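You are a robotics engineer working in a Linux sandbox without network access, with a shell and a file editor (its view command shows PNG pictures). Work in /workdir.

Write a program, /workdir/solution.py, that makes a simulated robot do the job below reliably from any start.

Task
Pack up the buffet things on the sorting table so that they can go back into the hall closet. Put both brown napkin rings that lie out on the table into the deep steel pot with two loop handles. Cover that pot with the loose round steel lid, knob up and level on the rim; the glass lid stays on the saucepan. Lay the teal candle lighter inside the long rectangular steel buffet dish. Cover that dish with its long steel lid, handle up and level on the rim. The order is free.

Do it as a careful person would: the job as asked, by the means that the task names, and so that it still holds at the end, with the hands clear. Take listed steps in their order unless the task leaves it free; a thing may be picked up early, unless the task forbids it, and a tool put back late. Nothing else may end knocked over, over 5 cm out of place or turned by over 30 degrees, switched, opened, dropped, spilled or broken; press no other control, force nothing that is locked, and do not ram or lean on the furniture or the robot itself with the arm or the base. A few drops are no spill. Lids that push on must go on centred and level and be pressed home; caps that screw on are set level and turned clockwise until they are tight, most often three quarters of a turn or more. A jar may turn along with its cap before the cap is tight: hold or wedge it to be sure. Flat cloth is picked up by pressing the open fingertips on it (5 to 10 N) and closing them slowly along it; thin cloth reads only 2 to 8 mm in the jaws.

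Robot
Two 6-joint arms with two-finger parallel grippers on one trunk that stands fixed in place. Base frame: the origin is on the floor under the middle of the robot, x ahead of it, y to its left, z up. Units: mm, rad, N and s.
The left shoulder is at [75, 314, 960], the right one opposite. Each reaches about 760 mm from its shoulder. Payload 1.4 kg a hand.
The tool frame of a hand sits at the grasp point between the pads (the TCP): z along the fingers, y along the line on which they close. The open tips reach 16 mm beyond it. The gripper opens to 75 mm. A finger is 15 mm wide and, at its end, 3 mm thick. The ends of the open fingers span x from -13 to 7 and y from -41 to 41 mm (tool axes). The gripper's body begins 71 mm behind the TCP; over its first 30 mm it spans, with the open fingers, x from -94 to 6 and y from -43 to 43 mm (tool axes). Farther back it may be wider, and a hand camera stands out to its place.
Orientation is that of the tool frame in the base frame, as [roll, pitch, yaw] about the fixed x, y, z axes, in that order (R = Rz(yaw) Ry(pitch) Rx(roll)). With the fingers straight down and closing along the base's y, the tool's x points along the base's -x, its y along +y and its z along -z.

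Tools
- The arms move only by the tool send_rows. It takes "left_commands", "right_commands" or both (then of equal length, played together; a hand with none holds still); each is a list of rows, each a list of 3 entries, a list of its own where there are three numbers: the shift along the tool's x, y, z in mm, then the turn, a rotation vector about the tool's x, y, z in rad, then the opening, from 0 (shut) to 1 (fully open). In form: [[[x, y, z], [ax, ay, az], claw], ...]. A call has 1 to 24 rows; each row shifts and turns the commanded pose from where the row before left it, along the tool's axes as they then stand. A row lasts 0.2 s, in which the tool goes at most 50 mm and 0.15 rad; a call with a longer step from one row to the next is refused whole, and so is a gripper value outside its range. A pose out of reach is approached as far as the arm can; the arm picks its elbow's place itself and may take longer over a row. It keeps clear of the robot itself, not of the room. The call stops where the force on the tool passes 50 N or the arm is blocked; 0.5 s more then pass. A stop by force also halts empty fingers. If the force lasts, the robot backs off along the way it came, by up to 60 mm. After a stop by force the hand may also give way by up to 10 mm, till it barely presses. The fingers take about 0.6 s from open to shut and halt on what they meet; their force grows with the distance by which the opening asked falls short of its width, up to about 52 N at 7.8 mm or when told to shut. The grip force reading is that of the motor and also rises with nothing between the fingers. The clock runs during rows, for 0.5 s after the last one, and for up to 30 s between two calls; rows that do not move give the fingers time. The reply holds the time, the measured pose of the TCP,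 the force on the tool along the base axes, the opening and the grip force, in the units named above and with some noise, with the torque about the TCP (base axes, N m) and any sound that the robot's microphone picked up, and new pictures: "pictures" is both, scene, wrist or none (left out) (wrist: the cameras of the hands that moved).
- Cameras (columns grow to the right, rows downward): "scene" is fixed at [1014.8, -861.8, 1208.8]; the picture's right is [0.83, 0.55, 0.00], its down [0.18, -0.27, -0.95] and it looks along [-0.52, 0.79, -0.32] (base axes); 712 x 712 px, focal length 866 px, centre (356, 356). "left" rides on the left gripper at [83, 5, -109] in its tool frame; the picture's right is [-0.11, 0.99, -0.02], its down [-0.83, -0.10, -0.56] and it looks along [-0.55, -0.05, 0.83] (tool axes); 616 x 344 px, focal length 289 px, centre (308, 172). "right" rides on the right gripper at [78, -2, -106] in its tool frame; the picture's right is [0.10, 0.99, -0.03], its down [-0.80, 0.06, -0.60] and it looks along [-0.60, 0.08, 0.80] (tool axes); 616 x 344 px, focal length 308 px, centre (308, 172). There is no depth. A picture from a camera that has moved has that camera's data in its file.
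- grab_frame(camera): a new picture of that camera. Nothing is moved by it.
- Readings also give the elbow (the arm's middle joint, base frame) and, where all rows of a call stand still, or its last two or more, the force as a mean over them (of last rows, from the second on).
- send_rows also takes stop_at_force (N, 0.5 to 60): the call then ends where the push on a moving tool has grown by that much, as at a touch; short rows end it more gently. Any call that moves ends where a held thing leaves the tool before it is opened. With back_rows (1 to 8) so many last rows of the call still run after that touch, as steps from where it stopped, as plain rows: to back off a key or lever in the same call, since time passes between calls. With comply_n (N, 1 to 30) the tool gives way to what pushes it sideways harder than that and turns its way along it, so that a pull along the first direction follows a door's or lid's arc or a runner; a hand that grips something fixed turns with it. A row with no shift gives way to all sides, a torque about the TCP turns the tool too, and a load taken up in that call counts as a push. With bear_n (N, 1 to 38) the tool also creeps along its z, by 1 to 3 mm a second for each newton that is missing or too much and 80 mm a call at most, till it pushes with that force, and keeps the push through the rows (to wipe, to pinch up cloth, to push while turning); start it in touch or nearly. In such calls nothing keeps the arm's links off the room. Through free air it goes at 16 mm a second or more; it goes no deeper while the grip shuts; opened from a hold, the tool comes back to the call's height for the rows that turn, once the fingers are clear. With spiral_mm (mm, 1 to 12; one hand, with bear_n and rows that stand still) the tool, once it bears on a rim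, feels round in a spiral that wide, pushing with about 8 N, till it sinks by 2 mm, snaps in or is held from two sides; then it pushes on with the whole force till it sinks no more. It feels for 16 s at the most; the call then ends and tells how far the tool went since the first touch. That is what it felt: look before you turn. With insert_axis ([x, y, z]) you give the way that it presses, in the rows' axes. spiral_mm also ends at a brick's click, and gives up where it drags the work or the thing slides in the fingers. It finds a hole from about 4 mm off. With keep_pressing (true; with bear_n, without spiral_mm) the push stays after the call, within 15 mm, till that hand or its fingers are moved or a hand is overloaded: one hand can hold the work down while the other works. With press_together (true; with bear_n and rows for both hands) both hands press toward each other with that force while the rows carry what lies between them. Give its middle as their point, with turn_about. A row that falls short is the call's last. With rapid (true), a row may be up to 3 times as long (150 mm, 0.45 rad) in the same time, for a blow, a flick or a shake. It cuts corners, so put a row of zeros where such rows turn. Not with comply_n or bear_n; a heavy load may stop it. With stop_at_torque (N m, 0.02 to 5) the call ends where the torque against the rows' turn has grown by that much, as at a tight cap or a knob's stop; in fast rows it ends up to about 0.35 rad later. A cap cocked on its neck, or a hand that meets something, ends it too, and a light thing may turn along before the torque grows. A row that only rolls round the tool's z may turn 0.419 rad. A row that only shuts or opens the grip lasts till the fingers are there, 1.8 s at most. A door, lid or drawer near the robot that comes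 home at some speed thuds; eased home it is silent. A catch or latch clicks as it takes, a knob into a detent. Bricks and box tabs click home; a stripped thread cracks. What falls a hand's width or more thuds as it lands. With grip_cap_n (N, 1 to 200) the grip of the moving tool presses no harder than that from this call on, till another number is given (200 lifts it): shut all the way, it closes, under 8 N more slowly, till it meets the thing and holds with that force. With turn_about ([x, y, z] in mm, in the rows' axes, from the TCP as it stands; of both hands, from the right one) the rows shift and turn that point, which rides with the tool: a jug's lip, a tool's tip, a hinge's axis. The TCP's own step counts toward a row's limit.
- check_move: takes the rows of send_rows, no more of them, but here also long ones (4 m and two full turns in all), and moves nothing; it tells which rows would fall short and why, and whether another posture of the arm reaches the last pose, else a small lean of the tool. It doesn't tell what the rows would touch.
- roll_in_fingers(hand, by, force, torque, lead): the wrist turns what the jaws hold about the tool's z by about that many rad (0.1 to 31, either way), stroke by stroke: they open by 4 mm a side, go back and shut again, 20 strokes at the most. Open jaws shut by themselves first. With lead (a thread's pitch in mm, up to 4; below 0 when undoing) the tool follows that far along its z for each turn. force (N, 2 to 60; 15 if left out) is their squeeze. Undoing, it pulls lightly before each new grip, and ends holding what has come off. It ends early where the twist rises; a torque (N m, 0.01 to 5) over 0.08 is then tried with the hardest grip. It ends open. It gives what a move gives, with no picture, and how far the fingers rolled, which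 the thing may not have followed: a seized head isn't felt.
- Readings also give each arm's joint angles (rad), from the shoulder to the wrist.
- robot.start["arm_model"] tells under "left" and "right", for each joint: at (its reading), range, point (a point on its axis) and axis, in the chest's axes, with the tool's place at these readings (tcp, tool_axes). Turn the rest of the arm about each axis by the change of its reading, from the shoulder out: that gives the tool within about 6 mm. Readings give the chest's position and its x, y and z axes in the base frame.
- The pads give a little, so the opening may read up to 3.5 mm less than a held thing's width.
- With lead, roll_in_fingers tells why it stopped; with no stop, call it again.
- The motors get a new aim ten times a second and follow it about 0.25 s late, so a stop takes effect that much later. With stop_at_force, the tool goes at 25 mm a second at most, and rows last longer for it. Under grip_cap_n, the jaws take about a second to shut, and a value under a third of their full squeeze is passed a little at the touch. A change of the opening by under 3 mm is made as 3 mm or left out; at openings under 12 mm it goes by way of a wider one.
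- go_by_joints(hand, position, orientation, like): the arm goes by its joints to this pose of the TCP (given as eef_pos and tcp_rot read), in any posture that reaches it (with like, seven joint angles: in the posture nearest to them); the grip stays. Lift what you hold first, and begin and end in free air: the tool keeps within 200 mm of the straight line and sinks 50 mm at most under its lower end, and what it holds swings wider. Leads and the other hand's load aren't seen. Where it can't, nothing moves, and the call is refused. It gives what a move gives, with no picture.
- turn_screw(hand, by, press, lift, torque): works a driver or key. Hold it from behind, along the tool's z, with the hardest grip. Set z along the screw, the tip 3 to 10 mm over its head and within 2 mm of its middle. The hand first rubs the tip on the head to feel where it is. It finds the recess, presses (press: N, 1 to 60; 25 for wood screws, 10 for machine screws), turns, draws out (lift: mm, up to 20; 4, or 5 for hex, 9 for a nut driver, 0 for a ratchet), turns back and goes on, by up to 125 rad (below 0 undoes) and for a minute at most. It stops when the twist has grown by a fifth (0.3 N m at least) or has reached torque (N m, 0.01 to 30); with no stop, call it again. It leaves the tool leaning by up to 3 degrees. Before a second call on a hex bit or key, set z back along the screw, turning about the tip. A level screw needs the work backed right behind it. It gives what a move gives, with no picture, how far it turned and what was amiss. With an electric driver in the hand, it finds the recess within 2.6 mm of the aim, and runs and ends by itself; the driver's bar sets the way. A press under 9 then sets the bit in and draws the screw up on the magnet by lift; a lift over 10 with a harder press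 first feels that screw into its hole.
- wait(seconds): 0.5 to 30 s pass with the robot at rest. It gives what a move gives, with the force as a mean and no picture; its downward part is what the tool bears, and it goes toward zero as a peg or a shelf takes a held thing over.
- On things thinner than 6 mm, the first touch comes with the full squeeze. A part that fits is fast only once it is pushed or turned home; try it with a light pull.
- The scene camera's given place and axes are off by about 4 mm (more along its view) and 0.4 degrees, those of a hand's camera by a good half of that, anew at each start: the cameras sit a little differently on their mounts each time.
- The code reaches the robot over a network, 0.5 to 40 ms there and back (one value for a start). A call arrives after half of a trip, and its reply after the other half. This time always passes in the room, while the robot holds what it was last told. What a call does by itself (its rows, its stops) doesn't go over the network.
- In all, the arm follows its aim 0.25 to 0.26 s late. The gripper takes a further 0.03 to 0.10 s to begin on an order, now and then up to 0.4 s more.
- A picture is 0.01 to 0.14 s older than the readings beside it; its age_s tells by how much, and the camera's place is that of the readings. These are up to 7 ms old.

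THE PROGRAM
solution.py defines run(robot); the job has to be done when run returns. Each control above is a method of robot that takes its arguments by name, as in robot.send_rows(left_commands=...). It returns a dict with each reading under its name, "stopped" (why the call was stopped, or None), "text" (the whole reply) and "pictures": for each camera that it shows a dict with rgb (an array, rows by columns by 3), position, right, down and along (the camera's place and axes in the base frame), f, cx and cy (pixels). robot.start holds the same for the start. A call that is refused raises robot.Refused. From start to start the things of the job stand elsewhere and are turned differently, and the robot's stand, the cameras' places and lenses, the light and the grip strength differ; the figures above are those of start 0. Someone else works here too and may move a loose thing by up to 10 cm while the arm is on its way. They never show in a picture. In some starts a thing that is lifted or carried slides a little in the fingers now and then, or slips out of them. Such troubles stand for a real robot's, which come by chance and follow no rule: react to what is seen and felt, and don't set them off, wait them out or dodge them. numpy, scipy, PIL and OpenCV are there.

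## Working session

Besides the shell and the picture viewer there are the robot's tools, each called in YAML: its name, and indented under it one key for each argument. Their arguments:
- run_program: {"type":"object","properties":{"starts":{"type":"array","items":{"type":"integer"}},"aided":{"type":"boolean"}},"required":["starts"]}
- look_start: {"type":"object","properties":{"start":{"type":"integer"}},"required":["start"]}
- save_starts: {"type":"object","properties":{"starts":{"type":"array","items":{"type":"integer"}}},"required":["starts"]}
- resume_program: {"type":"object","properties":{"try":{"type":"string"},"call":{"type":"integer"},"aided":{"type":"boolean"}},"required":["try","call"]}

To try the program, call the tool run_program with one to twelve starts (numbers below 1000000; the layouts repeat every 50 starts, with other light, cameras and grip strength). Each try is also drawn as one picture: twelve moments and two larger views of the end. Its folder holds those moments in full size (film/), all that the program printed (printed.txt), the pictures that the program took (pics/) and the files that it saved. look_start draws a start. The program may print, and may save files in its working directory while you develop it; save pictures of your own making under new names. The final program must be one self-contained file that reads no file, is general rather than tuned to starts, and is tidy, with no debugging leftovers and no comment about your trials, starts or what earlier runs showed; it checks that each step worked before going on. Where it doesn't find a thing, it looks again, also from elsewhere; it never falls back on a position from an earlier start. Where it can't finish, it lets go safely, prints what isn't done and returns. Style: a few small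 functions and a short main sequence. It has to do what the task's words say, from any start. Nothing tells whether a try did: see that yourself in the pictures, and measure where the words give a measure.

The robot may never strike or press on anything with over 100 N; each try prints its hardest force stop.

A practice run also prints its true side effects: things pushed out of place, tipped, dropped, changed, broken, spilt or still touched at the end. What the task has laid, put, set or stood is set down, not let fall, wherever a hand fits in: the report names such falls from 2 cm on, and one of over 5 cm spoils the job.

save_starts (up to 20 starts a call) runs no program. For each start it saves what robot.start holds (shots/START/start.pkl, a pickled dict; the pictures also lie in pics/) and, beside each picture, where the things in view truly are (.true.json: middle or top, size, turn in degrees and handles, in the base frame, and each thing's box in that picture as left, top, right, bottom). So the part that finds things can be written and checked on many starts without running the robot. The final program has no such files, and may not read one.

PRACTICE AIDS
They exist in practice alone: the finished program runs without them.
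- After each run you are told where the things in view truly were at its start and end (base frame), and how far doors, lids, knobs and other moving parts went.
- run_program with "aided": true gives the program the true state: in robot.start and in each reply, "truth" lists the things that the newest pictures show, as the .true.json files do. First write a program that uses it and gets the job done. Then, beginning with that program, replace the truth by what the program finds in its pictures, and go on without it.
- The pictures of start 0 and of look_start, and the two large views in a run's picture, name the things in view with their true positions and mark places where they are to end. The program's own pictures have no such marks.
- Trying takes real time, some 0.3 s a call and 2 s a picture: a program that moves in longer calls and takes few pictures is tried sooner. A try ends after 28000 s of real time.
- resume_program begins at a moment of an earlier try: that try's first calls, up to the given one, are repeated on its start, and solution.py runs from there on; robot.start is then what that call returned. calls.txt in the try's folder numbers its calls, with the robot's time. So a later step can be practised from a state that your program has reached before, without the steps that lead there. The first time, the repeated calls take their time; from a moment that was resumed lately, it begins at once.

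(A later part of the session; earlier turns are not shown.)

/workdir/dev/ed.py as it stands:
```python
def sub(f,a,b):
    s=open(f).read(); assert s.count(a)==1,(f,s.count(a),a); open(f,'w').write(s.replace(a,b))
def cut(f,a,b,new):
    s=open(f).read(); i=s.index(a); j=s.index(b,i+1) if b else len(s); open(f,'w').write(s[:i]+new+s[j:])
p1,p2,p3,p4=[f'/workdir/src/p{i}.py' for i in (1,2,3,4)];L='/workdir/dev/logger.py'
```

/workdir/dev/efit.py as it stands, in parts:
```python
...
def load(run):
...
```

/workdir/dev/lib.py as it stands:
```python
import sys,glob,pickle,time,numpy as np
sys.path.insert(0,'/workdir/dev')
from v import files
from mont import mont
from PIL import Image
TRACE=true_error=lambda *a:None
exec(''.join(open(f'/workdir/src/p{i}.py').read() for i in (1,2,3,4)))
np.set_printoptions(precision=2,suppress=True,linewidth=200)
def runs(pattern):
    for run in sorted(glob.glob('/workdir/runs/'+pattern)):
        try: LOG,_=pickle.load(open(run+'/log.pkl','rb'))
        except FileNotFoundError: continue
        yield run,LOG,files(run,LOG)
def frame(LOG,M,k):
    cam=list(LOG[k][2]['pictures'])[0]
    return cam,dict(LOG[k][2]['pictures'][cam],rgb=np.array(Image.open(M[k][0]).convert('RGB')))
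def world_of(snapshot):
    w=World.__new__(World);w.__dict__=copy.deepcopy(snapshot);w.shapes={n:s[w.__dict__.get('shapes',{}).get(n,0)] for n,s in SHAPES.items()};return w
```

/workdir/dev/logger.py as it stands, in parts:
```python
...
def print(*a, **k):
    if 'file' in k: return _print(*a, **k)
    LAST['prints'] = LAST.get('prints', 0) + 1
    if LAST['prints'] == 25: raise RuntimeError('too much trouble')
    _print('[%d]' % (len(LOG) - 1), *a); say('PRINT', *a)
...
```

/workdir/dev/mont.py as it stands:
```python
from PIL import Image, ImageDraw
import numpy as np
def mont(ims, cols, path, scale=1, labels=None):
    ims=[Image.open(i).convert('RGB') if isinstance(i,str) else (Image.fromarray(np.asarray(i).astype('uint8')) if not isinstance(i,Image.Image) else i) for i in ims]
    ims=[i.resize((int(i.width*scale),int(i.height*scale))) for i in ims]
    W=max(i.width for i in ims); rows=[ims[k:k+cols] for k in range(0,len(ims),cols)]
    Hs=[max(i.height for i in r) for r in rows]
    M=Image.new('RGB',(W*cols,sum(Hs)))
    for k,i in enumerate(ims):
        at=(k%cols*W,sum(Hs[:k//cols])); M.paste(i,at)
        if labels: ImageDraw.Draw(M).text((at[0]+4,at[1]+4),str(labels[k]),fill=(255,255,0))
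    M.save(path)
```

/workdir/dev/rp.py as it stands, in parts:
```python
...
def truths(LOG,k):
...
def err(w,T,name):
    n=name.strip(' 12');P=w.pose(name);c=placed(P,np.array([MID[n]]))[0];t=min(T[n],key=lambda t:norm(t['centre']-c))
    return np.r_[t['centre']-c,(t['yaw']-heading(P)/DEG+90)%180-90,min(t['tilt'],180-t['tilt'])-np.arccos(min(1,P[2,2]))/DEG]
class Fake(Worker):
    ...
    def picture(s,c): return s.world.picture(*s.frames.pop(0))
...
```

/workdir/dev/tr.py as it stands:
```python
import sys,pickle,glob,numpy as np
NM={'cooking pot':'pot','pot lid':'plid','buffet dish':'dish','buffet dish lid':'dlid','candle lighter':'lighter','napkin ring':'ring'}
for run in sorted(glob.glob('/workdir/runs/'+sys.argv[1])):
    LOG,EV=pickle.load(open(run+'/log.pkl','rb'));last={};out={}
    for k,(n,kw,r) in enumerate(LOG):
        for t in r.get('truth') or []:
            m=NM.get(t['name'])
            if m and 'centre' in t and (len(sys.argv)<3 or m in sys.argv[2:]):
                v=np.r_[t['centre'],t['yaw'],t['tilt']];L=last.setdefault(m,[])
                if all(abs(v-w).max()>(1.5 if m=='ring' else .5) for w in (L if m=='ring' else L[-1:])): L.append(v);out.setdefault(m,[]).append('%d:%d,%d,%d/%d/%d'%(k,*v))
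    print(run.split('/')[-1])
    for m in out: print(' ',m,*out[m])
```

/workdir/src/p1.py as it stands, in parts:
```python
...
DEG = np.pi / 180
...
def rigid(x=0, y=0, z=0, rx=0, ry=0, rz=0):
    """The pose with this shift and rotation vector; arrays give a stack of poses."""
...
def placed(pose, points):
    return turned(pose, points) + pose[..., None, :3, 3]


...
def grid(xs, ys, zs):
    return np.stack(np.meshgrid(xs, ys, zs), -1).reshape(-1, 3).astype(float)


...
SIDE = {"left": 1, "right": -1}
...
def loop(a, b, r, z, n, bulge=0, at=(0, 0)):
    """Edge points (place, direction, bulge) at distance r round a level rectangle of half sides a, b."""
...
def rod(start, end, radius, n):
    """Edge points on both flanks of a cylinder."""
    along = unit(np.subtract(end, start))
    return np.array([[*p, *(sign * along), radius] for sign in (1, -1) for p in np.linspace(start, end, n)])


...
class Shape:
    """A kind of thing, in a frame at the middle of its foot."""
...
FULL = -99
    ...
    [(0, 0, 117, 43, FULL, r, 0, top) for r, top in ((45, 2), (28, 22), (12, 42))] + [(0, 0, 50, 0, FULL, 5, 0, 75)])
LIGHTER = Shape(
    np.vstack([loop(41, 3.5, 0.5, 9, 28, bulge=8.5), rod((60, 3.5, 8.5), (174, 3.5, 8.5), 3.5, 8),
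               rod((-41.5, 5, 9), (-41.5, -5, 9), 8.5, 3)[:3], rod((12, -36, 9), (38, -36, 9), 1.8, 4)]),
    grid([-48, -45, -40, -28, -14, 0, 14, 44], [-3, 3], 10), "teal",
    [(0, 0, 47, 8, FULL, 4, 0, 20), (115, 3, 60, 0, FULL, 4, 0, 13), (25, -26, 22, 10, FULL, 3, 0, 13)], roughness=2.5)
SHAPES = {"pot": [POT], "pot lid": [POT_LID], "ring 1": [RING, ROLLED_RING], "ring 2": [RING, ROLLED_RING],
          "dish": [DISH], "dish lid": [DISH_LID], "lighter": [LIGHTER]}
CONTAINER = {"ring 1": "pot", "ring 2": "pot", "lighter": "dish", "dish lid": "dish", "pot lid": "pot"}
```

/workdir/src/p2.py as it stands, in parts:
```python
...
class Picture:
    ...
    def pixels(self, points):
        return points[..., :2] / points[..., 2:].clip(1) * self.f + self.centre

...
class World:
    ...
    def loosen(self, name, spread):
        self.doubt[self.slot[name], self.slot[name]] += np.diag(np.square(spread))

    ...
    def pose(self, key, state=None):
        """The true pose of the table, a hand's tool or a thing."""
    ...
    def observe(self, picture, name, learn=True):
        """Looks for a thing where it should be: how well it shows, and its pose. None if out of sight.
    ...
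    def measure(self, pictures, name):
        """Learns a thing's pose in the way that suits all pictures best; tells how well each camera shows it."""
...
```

```bash
cd /workdir && for r in 34 85 61 72; do echo == $r; grep -h "transfer\|seat \|PRINT\|placed" runs/020_start$r/trace.txt | tr '\n' ';' | cut -c1-2200; echo; done; cd dev; python tr.py '020*' pot dish | cut -c1-600
```

```text
== 34
[49 95s] placed ring 1 [ -17.7 -121.9   -0.3] tilt 0.0 yaw -105.1;[49 95s] transfer ring 1 9.5;[75 138s] PRINT ring 1: set down beside;[99 190s] placed ring 1 [ -16.3 -101.7   -0.2] tilt 0.0 yaw -54.8;[99 190s] transfer ring 1 12.4;[116 214s] seat ring 1 3.6;[120 221s] seat ring 1 3.6;[132 249s] placed ring 1 [11.8 32.5  3.8] tilt 0.9 yaw -43.6;[138 258s] placed ring 2 [-103.6 -108.1   -0.1] tilt 0.0 yaw 158.4;[138 258s] transfer ring 2 6.9;[146 270s] PRINT moved ring 2  true-est [-4.1 15.3 -2. ] yaw -71.5 tilt 0/0.0;[157 292s] placed ring 2 [ -57.3 -132.7   -0.1] tilt 0.0 yaw 179.1;[157 292s] transfer ring 2 6.2;[174 312s] seat ring 2 2.7;[179 320s] seat ring 2 2.8;[192 350s] placed ring 2 [ -9.3 -24.4   2.8] tilt 0.3 yaw 133.5;[199 364s] placed lighter [ 64.3 125.5  -0.2] tilt 0.0 yaw 176.8;[199 364s] transfer lighter 33.8 139.7 20.6;[224 407s] PRINT lighter: set down beside;[230 416s] placed lighter [ 62.1 108.2  -0.4] tilt 0.0 yaw -176.4;[230 416s] transfer lighter 123.3 171.6 21.2;[250 444s] seat lighter 14.7;[254 450s] seat lighter 5.7;[266 476s] placed lighter [ 77.8 -25.1   3.5] tilt 0.2 yaw 175.1;[273 492s] placed dish lid [ 32.9 289.4  -0.9] tilt 0.1 yaw 2.4;[273 492s] transfer dish lid 1.7;[290 512s] seat dish lid 0.3;[294 518s] seat dish lid 0.3;[309 545s] placed dish lid [ 1.8 -1.8 66.3] tilt 1.6 yaw 0.2;[315 554s] placed pot lid [ -85.1 -275.8   -0.6] tilt 0.0 yaw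 161.3;[315 554s] transfer pot lid 0.4;[333 574s] seat pot lid 0.0;[337 581s] seat pot lid 0.0;[354 609s] placed pot lid [ -2.4   0.7 122.1] tilt 0.8 yaw 91.1;[358 617s] placed dish lid [ 1.9 -1.3 66. ] tilt 1.4 yaw 0.8;[362 626s] placed pot lid [ -1.3   0.2 122.6] tilt 0.9 yaw 91.1;[363 631s] PRINT All packed.;[363 631s] PRINT cpu 150 mem 490;

== 85
[55 111s] placed ring 1 [106.2  84.8   0.5] tilt 0.0 yaw 155.4;[55 111s] transfer ring 1 12.7;[72 140s] PRINT ring 1: the ring 1 is not between the fingers;[101 201s] placed ring 1 [ 19.2 107.6   0.3] tilt 0.0 yaw 156.5;[101 201s] transfer ring 1 9.7;[125 243s] PRINT ring 1: set down beside;[131 253s] placed ring 1 [ 20.8 110.2   0.2] tilt 0.0 yaw 31.2;[131 253s] transfer ring 1 7.7;[148 274s] seat ring 1 3.7;[152 281s] seat ring 1 3.8;[164 312s] placed ring 1 [-16.1 -32.    3.1] tilt 0.2 yaw 71.3;[171 325s] placed ring 2 [117.4  81.2   0.4] tilt 0.1 yaw -3.0;[171 325s] transfer ring 2 8.9;[192 352s] seat ring 2 3.0;[196 359s] seat ring 2 3.0;[208 387s] placed ring 2 [13.6 25.7  3.3] tilt 0.2 yaw -48.2;[215 399s] placed lighter [ 97.2 154.3   0.6] tilt 0.1 yaw -179.7;[215 399s] transfer lighter 1618.8 1567.3 21.3;[241 444s] PRINT lighter: set down beside;[247 455s] placed lighter [66.  90.7  0. ] tilt 0.1 yaw -176.9;[247 455s] transfer lighter 1542.0 1552.7 23.2;[265 480s] seat lighter 5.5;[269 486s] seat lighter 8.7;[281 512s] placed lighter [ 59.5 -30.8   4.8] tilt 0.7 yaw 178.2;[289 530s] placed dish lid [-25.3 316.    0.8] tilt 0.1 yaw -170.4;[289 530s] transfer dish lid 1.0;[306 550s] seat dish lid 0.0;[310 556s] seat dish lid 0.0;[325 583s] placed dish lid [-1.   2.6 64.6] tilt 0.6 yaw 179.9;[332 598s] placed pot lid [-16.4 283.6  -0. ] tilt 0.1 yaw 169.5;[332 598s] transfer pot lid 0.4;[349 615s] seat pot lid 0.0;[353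 620s] seat pot lid 0.0;[370 648s] placed pot lid [  0.7   0.3 122.3] tilt 0.1 yaw 165.7;[374 658s] placed dish lid [-0.9  2.5 64.2] tilt 0.4 yaw 179.9;[378 665s] placed pot lid [  0.2   0.6 122.2] tilt 0.3 yaw 165.7;[379 668s] PRINT All packed.;[379 668s] PRINT cpu 149 mem 519;

== 61
[49 95s] placed ring 1 [  57.8 -124.8    0.1] tilt 0.0 yaw -4.4;[49 95s] transfer ring 1 9.5;[73 132s] PRINT ring 1: set down beside;[96 182s] placed ring 1 [   0.5 -106.2    0.1] tilt 0.0 yaw 29.3;[96 182s] transfer ring 1 10.6;[113 203s] seat ring 1 3.6;[117 210s] seat ring 1 4.0;[130 242s] placed ring 1 [16.2 39.9  2.3] tilt 1.2 yaw -17.0;[137 255s] placed ring 2 [ -24.8 -226.3    0.6] tilt 0.0 yaw 160.8;[137 255s] transfer ring 2 6.1;[154 276s] seat ring 2 2.7;[158 283s] seat ring 2 3.0;[170 312s] placed ring 2 [  2.2 -21.5   4.2] tilt 0.6 yaw 148.2;[177 326s] placed lighter [ 49.4 125.4  -0.1] tilt 0.1 yaw 175.0;[177 326s] transfer lighter 1616.0 27.9 19.6;[185 341s] PRINT lighter: the lighter is not where it was;[196 365s] placed lighter [ 85.  105.4  -0.1] tilt 0.1 yaw 175.7;[196 365s] transfer lighter 134.8 188.2 20.6;[220 403s] PRINT lighter: set down beside;[227 418s] placed lighter [ 63.3 103.8  -0.2] tilt 0.1 yaw -178.5;[227 418s] transfer lighter 1611.2 236.8 21.1;[245 442s] seat lighter 5.7;[249 448s] seat lighter 7.0;[261 475s] placed lighter [ 69.6 -25.7   4.2] tilt 1.0 yaw 179.6;[267 483s] placed dish lid [ 34.  285.5  -1.1] tilt 0.1 yaw 1.2;[267 483s] transfer dish lid 1.1;[281 504s] PRINT dish lid: the dish lid is not between the fingers;[290 520s] placed dish lid [ 36.2 287.   -1. ] tilt 0.1 yaw -178.6;[290 520s] transfer dish lid 1.1;[307 539s] seat dish lid 0.0;[311 546s] seat dish lid 0.0;[327 573s] placed dish lid [ 0.2 -1.7 64.7] tilt 0.8 yaw -179.9;[334 586s] placed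 pot lid [ -23.  -381.1    0.6] tilt 0.1 yaw 65.6;[334 586s] transfer pot lid 0.6;[351 603s] seat pot lid 0.0;[355 609s] seat pot lid 1.3;[375 644s] placed pot lid [  0.4   2.3 122.3] tilt 0.3 yaw -3.5;[379 654s] placed dish lid [ 0.2 -1.6 64.5] tilt 0.9 yaw -179.9;[383 664s] placed pot lid [ -0.3   0.3 123.3] tilt 0.2 yaw -3.5;[384 670s] PRINT All packed.;[384 670s] PRINT cpu 142 mem 512;

== 72
[49 103s] placed ring 1 [  49.6 -143.    -0.2] tilt 0.0 yaw -14.0;[49 103s] transfer ring 1 10.2;[73 144s] PRINT ring 1: set down beside;[79 154s] placed ring 1 [  -6.3 -110.    -0.2] tilt 0.0 yaw 84.4;[79 154s] transfer ring 1 7.9;[96 177s] seat ring 1 5.0;[100 183s] seat ring 1 3.7;[113 218s] placed ring 1 [  3.7 -39.3   2.7] tilt 0.3 yaw 18.3;[119 228s] placed ring 2 [-176.2 -140.2   -0.3] tilt 0.0 yaw 39.8;[119 228s] transfer ring 2 8.5;[138 252s] seat ring 2 3.1;[142 258s] seat ring 2 3.0;[154 285s] placed ring 2 [15.3 29.6  3.1] tilt 0.4 yaw 52.6;[161 301s] placed lighter [ -63.3 -139.7    0.4] tilt 0.0 yaw 9.4;[161 301s] transfer lighter 1567.5 59.5 22.3;[189 351s] PRINT lighter: set down beside;[195 360s] placed lighter [-47.4 -94.1   0.3] tilt 0.0 yaw -5.6;[195 360s] transfer lighter 1554.1 130.1 23.5;[216 392s] seat lighter 6.7;[220 398s] seat lighter 7.7;[232 425s] placed lighter [-74.1  30.5   3.9] tilt 1.0 yaw -7.4;[238 433s] placed dish lid [ -25.  -309.5    0.3] tilt 0.1 yaw 15.9;[238 433s] transfer dish lid 1.7;[255 453s] seat dish lid 0.0;[259 460s] seat dish lid 0.0;[274 486s] placed dish lid [-1.4  1.1 64.9] tilt 1.8 yaw -0.3;[282 504s] placed pot lid [-105.4 -315.3   -0.6] tilt 0.1 yaw -74.5;[282 504s] transfer pot lid 0.6;[299 524s] seat pot lid 0.0;[303 531s] seat pot lid 0.0;[321 562s] placed pot lid [ -0.5   0.1 121.2] tilt 1.9 yaw -144.4;[325 570s] placed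 dish lid [-1.2  1.  64.3] tilt 1.8 yaw -0.3;[329 580s] placed pot lid [ -0.6   0.5 121.6] tilt 2.3 yaw -144.4;[331 587s] PRINT All packed.;[331 587s] PRINT cpu 126 mem 509;

020_start34
  pot 62:516,204,866/20/0 68:517,203,866/20/0 69:518,202,866/20/0
  dish 62:545,16,838/7/0
020_start61
  pot 0:529,59,854/4/0
  dish 0:552,-128,825/-3/0
020_start72
  pot 62:558,149,871/-161/0
  dish 62:588,-61,842/3/0
020_start85
  pot 0:502,101,863/-11/0 18:500,132,863/-11/0 61:499,131,863/-11/0 64:499,130,863/-11/0 65:498,128,863/-11/0 66:495,125,863/-12/0
  dish 0:525,-106,834/-2/0
```

```bash
cd /workdir/dev && python - <<'EOF'
import pickle
LOG,_=pickle.load(open('/workdir/runs/020_start72/log.pkl','rb'))
for k,(n,kw,r) in enumerate(LOG):
    for t in r.get('truth') or []:
        if t['name']=='lighter trigger' and 160<k<235: print(k,n[:4],[v for a,v in t.items() if a not in('name','box','size','centre','yaw','tilt','boxes')][:2],r.get('right_opening'),end=' | ')
EOF
grep "^\[1[67][0-9] \|^\[18[0-6] " ../runs/020_start72/trace.txt | grep -v chk | cut -c1-190 | head -60; python v.py 020_start72 168 173 177 208 213 217
```

```text
161 grab [[[564.0, -220.0, 819.0]], 'slides'] None | 162 send [[[564.0, -220.0, 819.0]], 'slides'] 75.0 | 163 send [[[564.0, -220.0, 819.0]], 'slides'] 64.0 | 164 send [[[564.0, -220.0, 819.0]], 'slides'] 64.0 | 165 grab [[[564.0, -220.0, 819.0]], 'slides'] None | 166 grab [[[564.0, -220.0, 819.0]], 'slides'] None | 167 grab [[[564.0, -220.0, 819.0]], 'slides'] None | 168 send [[[564.0, -220.0, 819.0]], 'slides'] 64.0 | 169 grab [[[564.0, -220.0, 819.0]], 'slides'] None | 170 grab [[[564.0, -220.0, 819.0]], 'slides'] None | 171 send [[[564.0, -220.0, 819.0]], 'slides'] 64.0 | 172 send [[[566.0, -217.0, 817.0]], 'slides'] 63.8 | 173 send [[[570.0, -217.0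, 817.0]], 'slides'] 63.8 | 174 send [[[570.0, -217.0, 817.0]], 'slides'] 63.8 | 175 grab [[[570.0, -217.0, 817.0]], 'slides'] None | 176 grab [[[570.0, -217.0, 817.0]], 'slides'] None | 177 send [[[578.0, -220.0, 819.0]], 'slides'] 26.0 | 178 send [[[578.0, -224.0, 836.0]], 'slides'] 26.0 | 179 send [[[571.0, -223.0, 839.0]], 'slides'] 26.0 | 180 grab [[[571.0, -223.0, 839.0]], 'slides'] None | 181 grab [[[571.0, -223.0, 839.0]], 'slides'] None | 182 grab [[[571.0, -223.0, 839.0]], 'slides'] None | 183 send [[[564.0, -180.0, 858.0]], 'slides'] 26.0 | 184 send [[[577.0, -178.0, 826.0]], 'slides'] 26.0 | 185 send [[[577.0, -179.0, 825.0]], 'slides'] 26.0 | 186 send [[[575.0, -179.0, 819.0]], 'slides'] 40.0 | 187 send [[[575.0, -179.0, 819.0]], 'slides'] 40.0 | 188 send [[[575.0, -179.0, 819.0]], 'slides'] 40.0 | 189 send [[[575.0, -179.0, 819.0]], 'slides'] 75.0 | 190 send [[[575.0, -179.0, 819.0]], 'slides'] 75.0 | 191 send [[[575.0, -179.0, 819.0]], 'slides'] 75.0 | 192 grab [[[575.0, -179.0, 819.0]], 'slides'] None | 193 send [[[575.0, -179.0, 819.0]], 'slides'] 75.0 | 194 grab [[[575.0, -179.0, 819.0]], 'slides'] None | 195 grab [[[575.0, -179.0, 819.0]], 'slides'] None | 196 send [[[575.0, -179.0, 819.0]], 'slides'] 75.0 | 197 send [[[575.0, -179.0, 819.0]], 'slides'] 64.0 | 198 send [[[575.0, -179.0, 819.0]], 'slides'] 64.0 | 199 grab [[[575.0, -179.0, 819.0]], 'slides'] None | 200 grab [[[575.0, -179.0, 819.0]], 'slides'] None | 201 grab [[[575.0, -179.0, 819.0]], 'slides'] None | 202 send [[[575.0, -179.0, 819.0]], 'slides'] 64.0 | 203 grab [[[575.0, -179.0, 819.0]], 'slides'] None | 204 grab [[[575.0, -179.0, 819.0]], 'slides'] None | 205 send [[[575.0, -179.0, 819.0]], 'slides'] 64.0 | 206 send [[[575.0, -179.0, 819.0]], 'slides'] 64.0 | 207 send [[[575.0, -179.0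, 819.0]], 'slides'] 64.0 | 208 send [[[575.0, -179.0, 819.0]], 'slides'] 64.0 | 209 send [[[576.0, -179.0, 819.0]], 'slides'] 64.0 | 210 grab [[[576.0, -179.0, 819.0]], 'slides'] None | 211 grab [[[576.0, -179.0, 819.0]], 'slides'] None | 212 send [[[580.0, -178.0, 820.0]], 'slides'] 53.8 | 213 send [[[577.0, -179.0, 850.0]], 'slides'] 53.8 | 214 grab [[[577.0, -179.0, 850.0]], 'slides'] None | 215 grab [[[577.0, -179.0, 850.0]], 'slides'] None | 216 grab [[[577.0, -179.0, 850.0]], 'slides'] None | 217 send [[[530.0, -96.0, 914.0]], 'slides'] 51.9 | 218 grab [[[530.0, -96.0, 914.0]], 'slides'] None | 219 grab [[[530.0, -96.0, 914.0]], 'slides'] None | 220 grab [[[530.0, -96.0, 914.0]], 'slides'] None | 221 send [[[536.0, -62.0, 842.0]], 'slides'] 51.8 | 222 send [[[539.0, -61.0, 832.0]], 'slides'] 51.8 | 223 send [[[543.0, -58.0, 830.0]], 'slides'] 51.8 | 224 send [[[543.0, -58.0, 830.0]], 'slides'] 51.8 | 225 send [[[543.0, -60.0, 823.0]], 'slides'] 65.7 | 226 send [[[543.0, -60.0, 823.0]], 'slides'] 65.8 | 227 send [[[543.0, -60.0, 823.0]], 'slides'] 65.8 | 228 send [[[543.0, -60.0, 823.0]], 'slides'] 65.8 | 229 send [[[543.0, -60.0, 823.0]], 'slides'] 74.8 | 230 send [[[543.0, -60.0, 823.0]], 'slides'] 74.8 | 231 grab [[[543.0, -60.0, 823.0]], 'slides'] None | 232 grab [[[543.0, -60.0, 823.0]], 'slides'] None | 233 send [[[543.0, -60.0, 823.0]], 'slides'] 74.8 | 234 grab [[[543.0, -60.0, 823.0]], 'slides'] None | [161 301s] better scene dish 0.49 0.5 False
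[161 301s]    measure lighter {'right': 0.89} [0.88] [0.5]
[161 301s] LOOK lighter True  true-est [-5.9  1.3 -0.9] yaw 0.8 tilt 0/0.0
[161 301s] placed lighter [ -63.3 -139.7    0.4] tilt 0.0 yaw 9.4
[161 301s] transfer lighter 1567.5 59.5 22.3
[161 301s] route left 0.4
[162 307s] sent left [277.4, 150.2, 1087.2] lag [ 0.5 -1.9 -0.7] [-0.5 -0.1  0.4 -0.6  0.5  0.3] F [3.2, -2.3, 4.5] open 74.9 
[162 307s]   miss [-2.7  0.   1.7] [ 0.  -0.3 -0.2  0.5 -0.7 -0.5] of 211
[162 307s] route right 1.1
[163 312s] sent right [512.9, -216.4, 921.5] lag   F [-2.1, 0.4, 0.2] open 64.0 
[164 314s] sent right [519.1, -218.6, 915.6] lag [ 0.4  1.  -2.7] [-0.   0.6 -0.2  0.1  0.5 -0.4] F [-8.4, 0.2, -0.9] open 64.0 
[164 314s]   miss [-1.9 -1.6 -2.4] [-0.1  0.   0.5  0.1 -0.3 -0.1] of 835
[167 314s]    measure lighter {'right': 0.9} [0.89] [4.6]
[167 314s] LOOK lighter True  true-est [-1.9  7.2 -0.7] yaw 1.1 tilt 0/0.0
[167 314s] route right 0.5
[168 319s] sent right [571.5, -224.3, 872.9] lag [-3.3  1.5 -8.2] [ 0.3  1.2 -0.6  0.8 -0.4 -0.5] F [-1.7, 0.0, 0.2] open 64.0 
[168 319s]   miss [0.4 1.  6.4] [ 0.1 -7.6 13.8 -7.7  0.1  0.1] of 119
[170 319s]    measure lighter {'right': 0.82} [0.81] [0.2]
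[170 319s] LOOK lighter True  true-est [-1.8  6.8 -0.7] yaw 0.9 tilt 0/0.0
[171 321s] sent right [569.4, -224.0, 854.9] lag [-4.   0.6 -4.9] [ 0.1  0.1  0.9  0.2 -0.1 -0.3] F [-9.1, 0.3, -1.1] open 64.0 
[171 321s]   miss [-2.5  0.6 -3.2] [ 0.2 -2.1  4.9 -2.5 -0.3 -0.1] of 15
[172 323s] sent right [569.1, -224.7, 841.8] lag [-0.5 -0.5 -8.7] [ 0.   0.6  0.8 -0.9 -0.3 -0.3] F [6.3, -0.5, 3.2] open 63.8 
[172 323s]   miss [-2.9 -0.1  5.5] [-0.3 -0.9  0.8  0.5  0.8  0.2] of 19
[173 324s] sent right [573.6, -222.8, 841.4] lag [ -0.8  -0.7 -15.7] [ 0.3  0.9  1.4 -1.6 -1.3 -0.5] F [8.8, -1.4, 4.1] open 63.8 
[173 324s]   miss [1.6 1.7 4.9] [ 0.1  0.1 -1.3  0.7  0.4 -0.1] of 6
[174 326s] sent right [572.2, -223.2, 839.9] lag [ -3.2  -3.4 -20. ] [ 0.1  1.7  0.6 -0.8 -1.8 -0.4] F [1.0, -0.1, 5.1] open 63.8 
[174 326s]   miss [0.2 1.3 3.4] [ 0.  -1.1  1.5 -0.8  0.4 -0. ] of 5
[176 326s]    measure lighter {'right': 0.76} [0.75] [7.3]
[176 326s] LOOK lighter True  true-est [ 1.2  7.  -1.9] yaw 1.9 tilt 21/0.0
[177 328s] sent right [574.0, -223.9, 837.3] lag [ -5.   -2.7 -17.4] [ 0.2  2.2 -0.9  0.8 -1.6 -0.2] F [-2.1, -0.1, 3.2] open 26.0 
[178 330s] sent right [576.8, -226.4, 857.4] lag [-11.6   0.4   0.5] [ 0.1 -1.4  2.8  1.2 -0.2 -0.2] F [6.8, 0.7, -1.6] open 26.0 
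[178 330s]   miss [  2.8  -2.6 -14.8] [ 0.1 -2.3  7.8 -5.9 -1.1  0.1] of 35
[179 332s] sent right [568.7, -225.1, 860.5] lag [-8.3  2.4 13.4] [-0.1 -1.  -0.8  3.2  1.1 -0.2] F [4.7, -0.2, -2.3] open 26.0 
[179 332s]   miss [ -5.3  -1.2 -11.4] [ 0.  -4.4 11.3 -5.9 -0.6 -0.1] of 15
[182 332s] better scene dish 0.57 0.57 False
[182 332s]    measure dish {'left': 0.65, 'scene': 0.69} [1.32] [6.1, 2.3]
[182 332s] LOOK dish True  true-est [-11.2   3.4  -1.6] yaw 1.2 tilt 0/0.0
[182 332s]    measure lighter {'right': 0.79, 'left': 0.25} [1.23, 0.78] [0.8, 1.8]
[182 332s] LOOK lighter True  true-est [ 7.1  8.9 -0.7] yaw -0.7 tilt 1/2.6
[182 332s] route right 30.9
[183 338s] sent right [557.9, -182.1, 876.8] lag [ 1.1  1.6 -0.2] [-0.2  0.8 -1.1  0.6  1.2 -0.4] F [0.9, -0.3, 0.5] open 26.0 
[183 338s]   miss [-9.5 -1.7 10. ] [-0.  -1.8  1.1  2.  -0.1  0.2] of 289
[184 340s] sent right [568.9, -179.5, 843.8] lag [-0.2  1.6 -3.9] [-0.1  0.6  0.1 -0.3  1.  -0.2] F [-2.9, 0.0, 0.5] open 26.0 
[184 340s]   miss [1.2 0.9 3.6] [ 0.   0.2 -1.1  0.8  0.2 -0.2] of 38
[185 341s] sent right [568.8, -179.7, 843.5] lag [0.1 0.2 0.3] [-0.1 -0.1  0.2 -0.1  0.3 -0.1] F [2.9, -0.4, 1.0] open 26.0 
[186 343s] sent right [568.8, -179.7, 843.4] lag [0.1 0.2 0.4] [-0.1 -0.1  0.1 -0.1  0.3 -0.1] F [0.0, -0.4, 0.6] open 40.0 Traceback (most recent call last):
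  File "/workdir/dev/v.py", line 32, in <module>
    mont([f[0] for f in F],3,'/workdir/dev/m1.png',.8,[f[1] for f in F])
    ~~~~^^^^^^^^^^^^^^^^^^^^^^^^^^^^^^^^^^^^^^^^^^^^^^^^^^^^^^^^^^^^^^^^
  File "/workdir/dev/mont.py", line 6, in mont
    W=max(i.width for i in ims); rows=[ims[k:k+cols] for k in range(0,len(ims),cols)]
ValueError: max() iterable argument is empty
```

View /workdir/dev/m1.png

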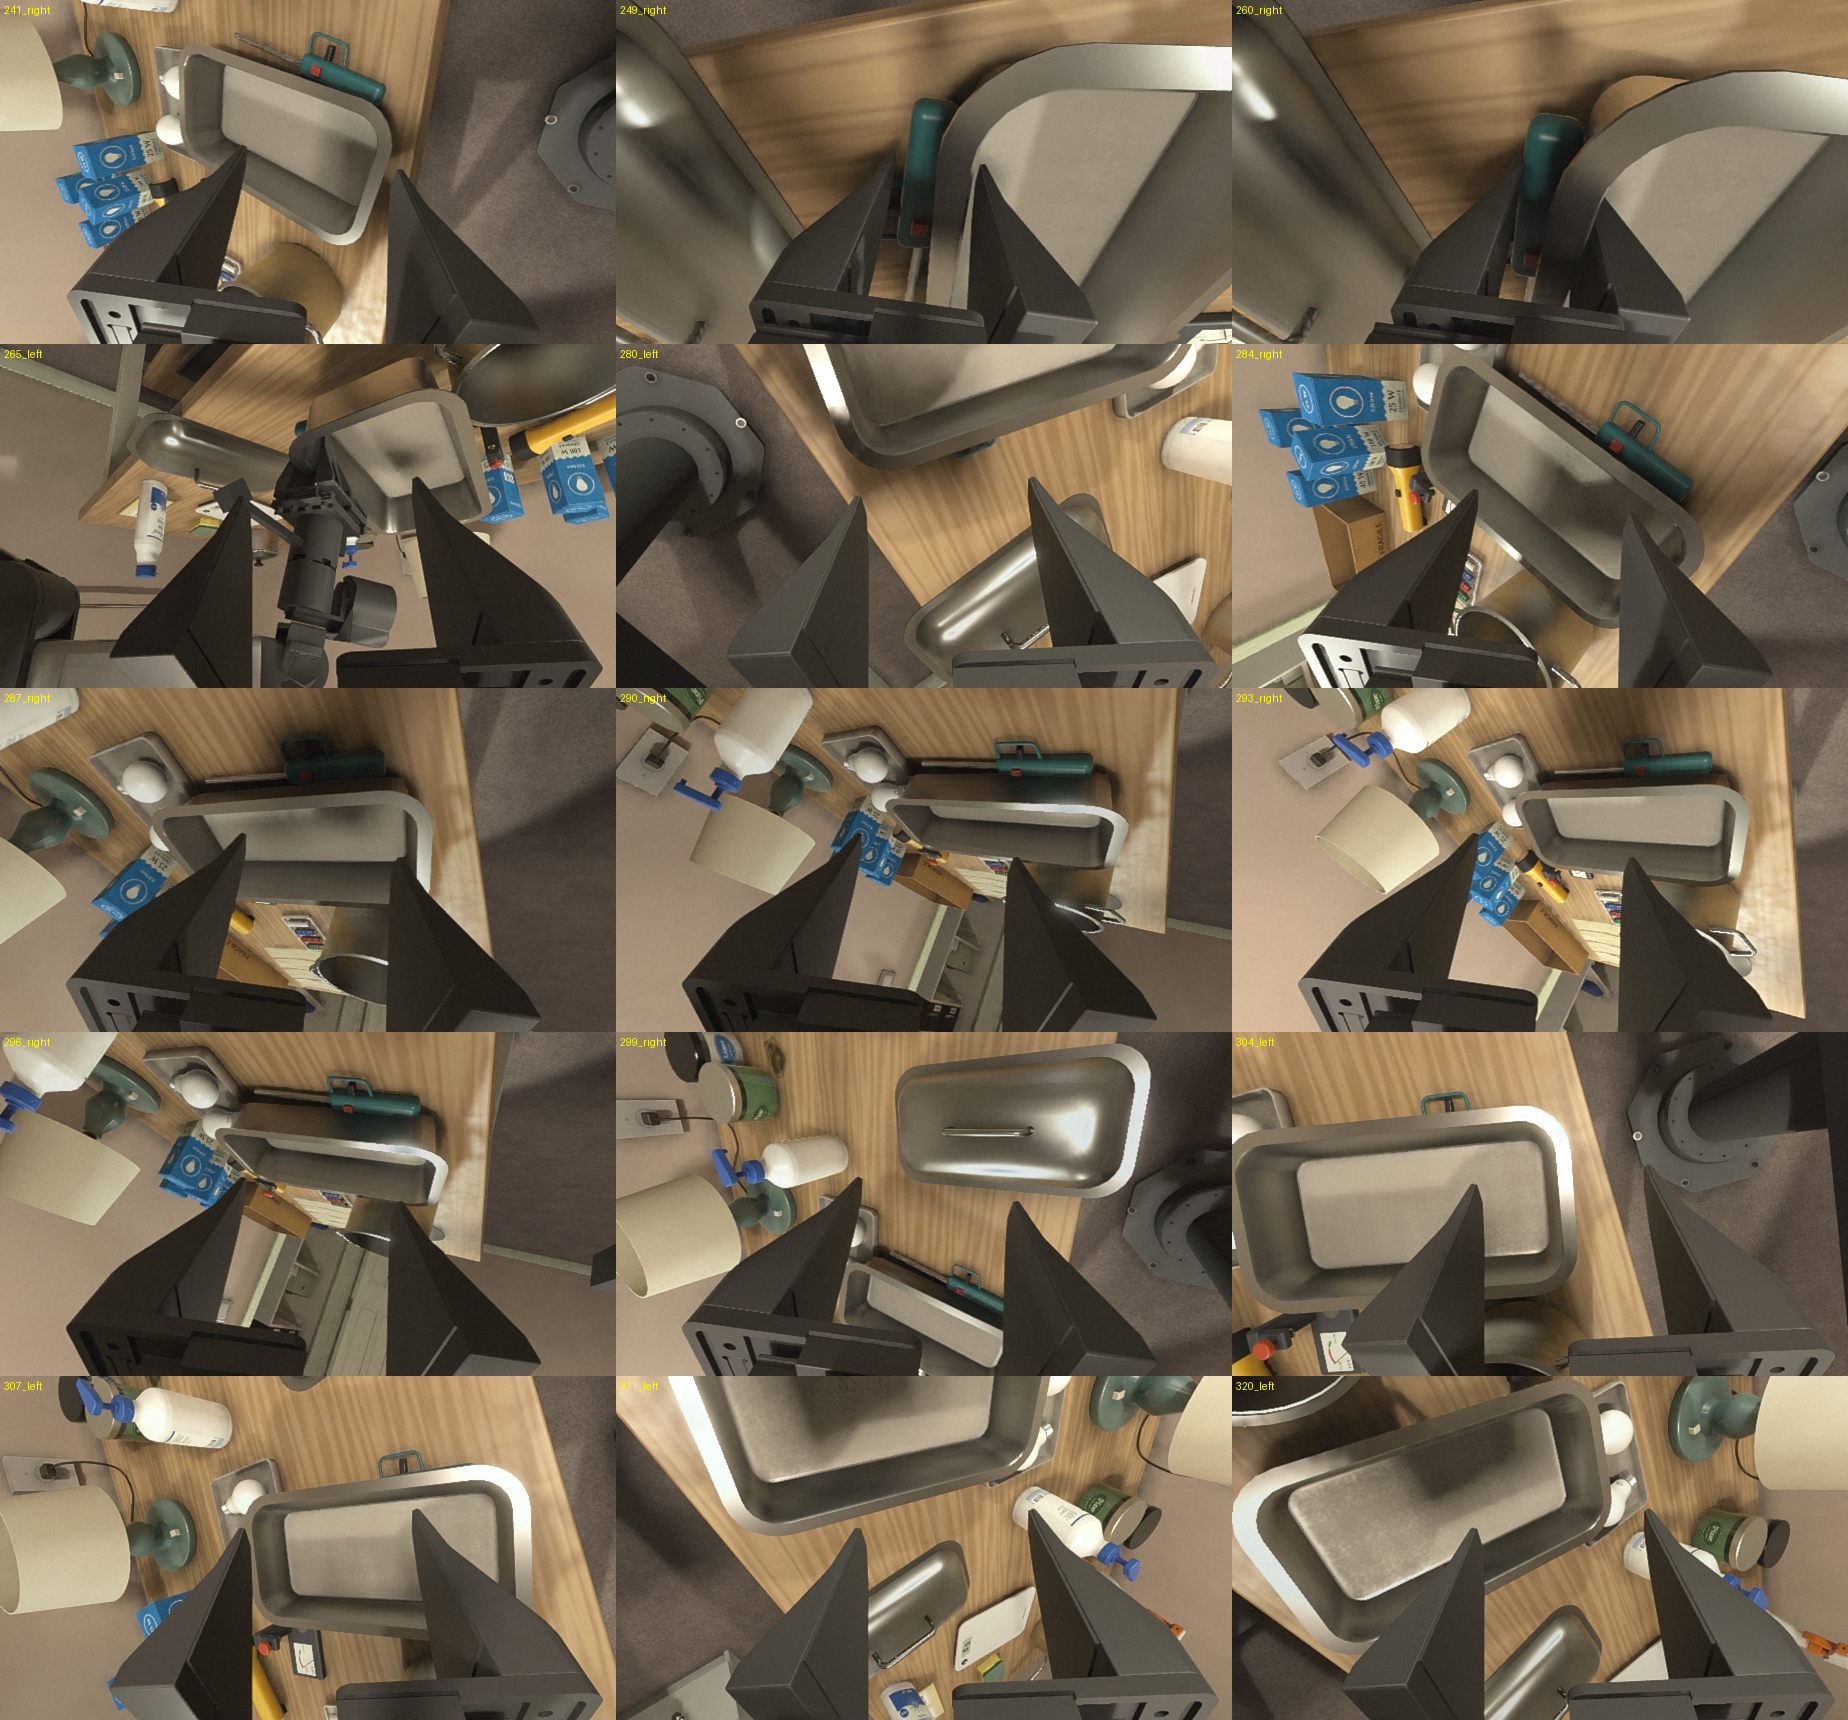

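```bash
cd /workdir/dev && python v.py 020_start72 165 169 175 180 199 203 210 214 218; for r in 34 85 61; do grep "sent right" ../runs/020_start$r/trace.txt | awk '{print $NF}' | uniq | tr '\n' ' '; echo; done; python - <<'EOF'
from lib import *
# trigger in the lighter's frame, and lighter sizes
for run,LOG,M in runs('0[12][07]*'):
    for n,kw,r in LOG:
        T={t['name']:t for t in r.get('truth') or []}
        if 'lighter trigger' in T and 'candle lighter' in T:
            t=T['candle lighter'];P=rigid(*t['centre'],rz=t['yaw']*DEG)@rigid(-63.3,13)
            print(run[-3:],t['size'],placed(inv(P),np.array([T['lighter trigger']['centre']]))[0],end=' | ');break
EOF
```

```text
75.0 64.1 51.2 50.4 64.4 75.0 64.1 51.2 51.0 65.0 75.0 42.0 9.5 41.7 74.5 
75.0 64.0 52.3 66.4 75.0 64.0 53.3 53.1 67.2 75.0 42.0 9.7 41.6 74.5 
75.0 64.0 75.0 64.0 51.7 51.5 65.4 75.0 64.0 51.7 51.5 65.5 75.0 42.0 9.7 one 0.0 74.9 41.8 9.7 41.6 74.7 
t55 [230.0, 52.0, 20.0] [ 26.88 -21.21   0.  ] | t57 [230.0, 52.0, 20.0] [ 26.01 -20.7   -1.  ] | t61 [230.0, 52.0, 20.0] [ 27.08 -21.12  -1.  ] | t63 [230.0, 52.0, 20.0] [ 27.15 -21.37   0.  ] | t64 [230.0, 52.0, 20.0] [ 25.83 -21.05   0.  ] | t66 [230.0, 52.0, 20.0] [ 26.4  -20.71   0.  ] | t20 [230.0, 52.0, 20.0] [ 26.57 -21.29   0.  ] | t21 [230.0, 52.0, 20.0] [ 26.06 -20.62   0.  ] | t22 [230.0, 52.0, 20.0] [ 25.95 -20.4   -1.  ] | t23 [230.0, 52.0, 20.0] [ 26.3 -21.    0. ] | t24 [230.0, 52.0, 20.0] [ 25.84 -20.86   0.  ] | t25 [230.0, 52.0, 20.0] [ 25.84 -20.86   0.  ] | t26 [230.0, 52.0, 20.0] [ 26.24 -21.17   0.  ] | t27 [230.0, 52.0, 20.0] [ 25.52 -20.27   0.  ] | t28 [230.0, 52.0, 20.0] [ 25.6  -20.72   0.  ] | t29 [230.0, 52.0, 20.0] [ 25.95 -20.59   0.  ] | t34 [230.0, 52.0, 20.0] [ 26.48 -20.82   0.  ] | t61 [230.0, 52.0, 20.0] [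 27.08 -21.12  -1.  ] | t72 [230.0, 52.0, 20.0] [ 25.95 -20.4   -1.  ] | t85 [230.0, 52.0, 20.0] [ 25.57 -21.32   0.  ] | 
```

View /workdir/dev/m1.png

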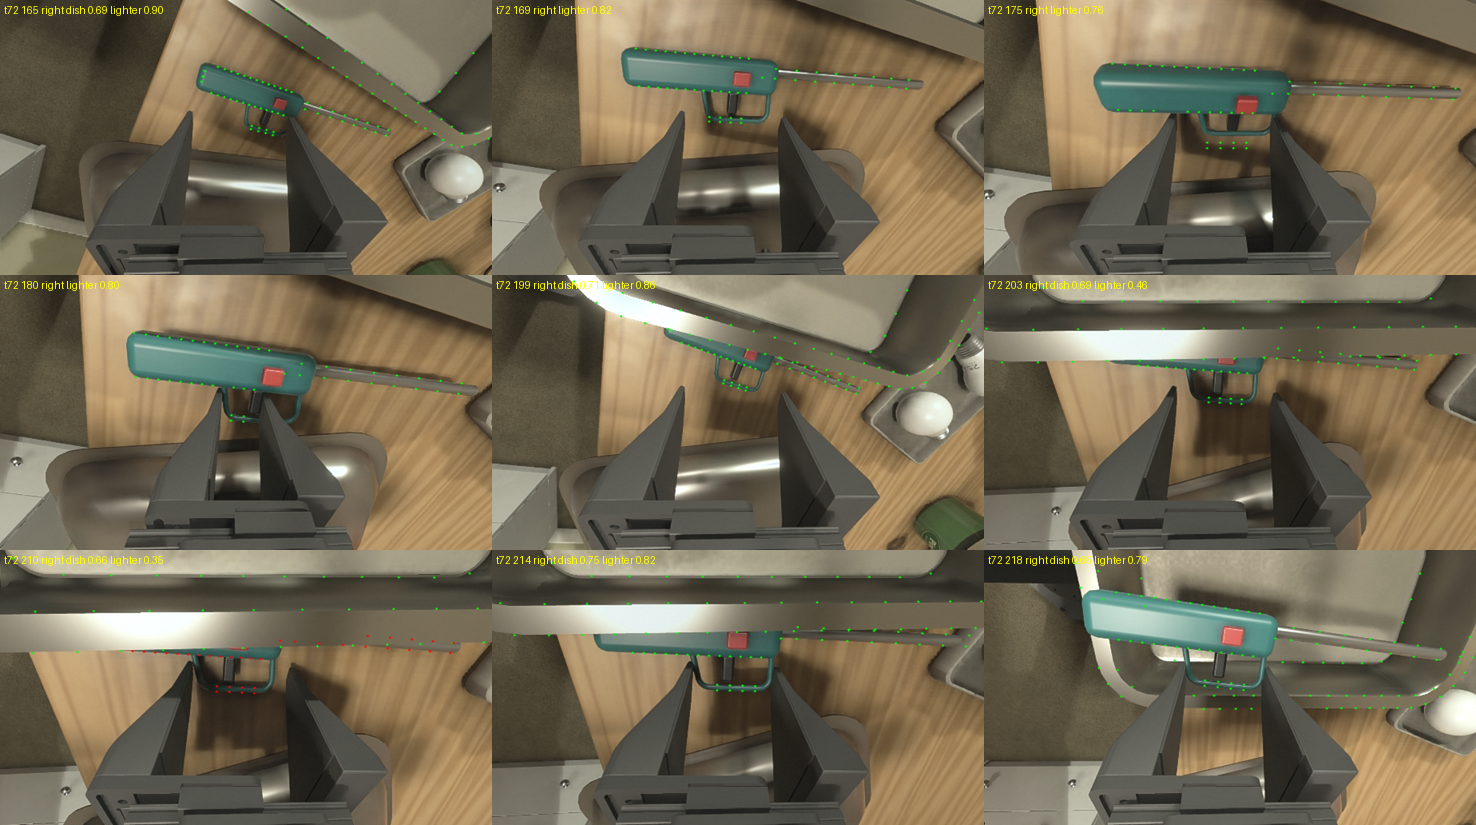

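```bash
cd /workdir/dev && export OMP_NUM_THREADS=1 OPENBLAS_NUM_THREADS=1 && python - <<'EOF'
from lib import *
W={}
for run,LOG,M in list(runs('01[3-8]*'))+list(runs('020*')):
    try: S=pickle.load(open(run+'/story.pkl','rb'))
    except Exception: continue
    for s in S:
        if s[0]=='put' and s[3] in SIDE: W.setdefault(s[2].strip(' 12'),[]).append(LOG[s[1]][2][s[3]+'_opening'])
for n,v in W.items(): v=np.sort(v);print(n,len(v),v[:4],np.median(v),v[-12:])
EOF
cat > lf.py <<'EOF'
"""lighter fit and lengthwise error against the dish, from recorded beliefs"""
from lib import *
from rp import truths,err
F=[];E=[]
for run,LOG,M in runs(sys.argv[1]):
    for s in pickle.load(open(run+'/story.pkl','rb')):
        if s[0]!='look' or 'lighter' not in s[3]: continue
        _,k,cams,needed,snap=s;w=world_of(snap);P=[w.picture(*frame(LOG,M,k))];w.loosen('lighter',[4,0,0,0,0,0])
        f=w.measure(P,'lighter');T=truths(LOG,k)
        if f and 'dish' in w.things and 'dish' in T:
            F.append(list(f.values())[0]);E.append(w.pose('lighter')[:3,0]@(err(w,T,'lighter')-err(w,T,'dish'))[:3])
print(len(F),'fit %.3f'%np.mean(F),np.sort(F)[:8],'along mean %.1f sd %.1f'%(np.mean(E),np.std(E)))
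EOF
python lf.py '020*' & python lf.py '017*'; wait
python - <<'EOF'
from ed import *
cut(p1,"LIGHTER = Shape(","SHAPES = {",'''LIGHTER = Shape(
    np.vstack([loop(46, 3.5, 0.5, 9, 28, bulge=8.5, at=(3, 0)), rod((-43.5, 5, 9), (-43.5, -5, 9), 8.5, 3)[:3],
               rod((66, 3.5, 8.5), (174, 3.5, 8.5), 3.5, 8), rod((14, -36, 9), (43, -36, 9), 1.8, 4)]
              + [rod((x, -19, 9), (x, -28, 9), 1.8, 2) for x in (5, 52)]),
    grid([-48, -45, -40, -28, -14, 0, 14, 48], [-3, 3], 10), "teal",
    [(3, 0, 51, 8, FULL, 4, 0, 20), (115, 3, 60, 0, FULL, 4, 0, 13), (28, -26, 22, 10, FULL, 3, 0, 13)], roughness=2.5)
''')
EOF
python lf.py '020*' & python lf.py '017*'; wait
```

```text
ring 78 [0.  5.2 5.8 5.8] 6.9 [ 8.4  8.5  8.6  8.6  8.7  8.7  8.7  8.8  8.9  9.3  9.6 27.9]
lighter 46 [0.  0.  6.5 6.6] 25.2 [25.7 26.  26.  26.8 26.9 51.2 51.2 51.7 51.7 52.3 53.3 53.8]
dish lid 41 [9.2 9.2 9.2 9.2] 9.5 [9.6 9.6 9.6 9.6 9.6 9.6 9.7 9.7 9.7 9.7 9.7 9.8]
pot lid 47 [31.8 31.8 31.9 31.9] 32.1 [32.2 32.2 32.2 32.2 32.2 32.2 32.2 32.2 32.2 32.3 32.3 32.3]
53 fit 0.733 [-0.12  0.01  0.35  0.4   0.45  0.47  0.57  0.62] along mean -6.6 sd 34.2
71 fit 0.758 [0.56 0.58 0.6  0.64 0.66 0.66 0.66 0.67] along mean -1.2 sd 4.2
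54 fit 0.711 [0.01 0.19 0.28 0.34 0.42 0.44 0.47 0.55] along mean -4.5 sd 34.3
71 fit 0.745 [0.57 0.58 0.6  0.62 0.62 0.63 0.63 0.65] along mean -0.5 sd 3.5
```

```bash
cd /workdir/dev && export OMP_NUM_THREADS=1 OPENBLAS_NUM_THREADS=1 && cat > lo.py <<'EOF'
"""mean top view of the lighter at z=9 from fitted poses"""
from lib import *
acc=0;cnt=0;xs,ys=np.meshgrid(np.arange(-70,190,.25),np.arange(30,-55,-.25));G=np.stack([xs,ys,9+0*xs],-1)
for run,LOG,M in list(runs('020*'))+list(runs('017*')):
    for s in pickle.load(open(run+'/story.pkl','rb')):
        if s[0]!='look' or 'lighter' not in s[3]: continue
        _,k,cams,needed,snap=s;w=world_of(snap);p=w.picture(*frame(LOG,M,k));w.loosen('lighter',[4,2,0,0,0,0])
        f,pose=w.observe(p,'lighter')
        if f and f>.68:
            px=p.pixels(placed(pose,G.reshape(-1,3))).reshape(*xs.shape,2).astype(np.float32)-.5
            m=cv2.remap(p.clear,px,None,0)[...,None];acc=acc+cv2.remap(p.rgb,px,None,1)*m;cnt=cnt+m.astype(int)
im=(1.6*acc/(cnt+1e-9)).clip(0,255).astype(np.uint8)
for e in LIGHTER.edges:
    n=np.cross([0,0,-1],e[3:6]);q=e[:3]+n*e[6];cv2.circle(im,(int((q[0]+70)*4),int((30-q[1])*4)),2,(255,255,0),-1)
Image.fromarray(im).save('m1.png')
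EOF
python lo.py
```

```text
(no output)
```

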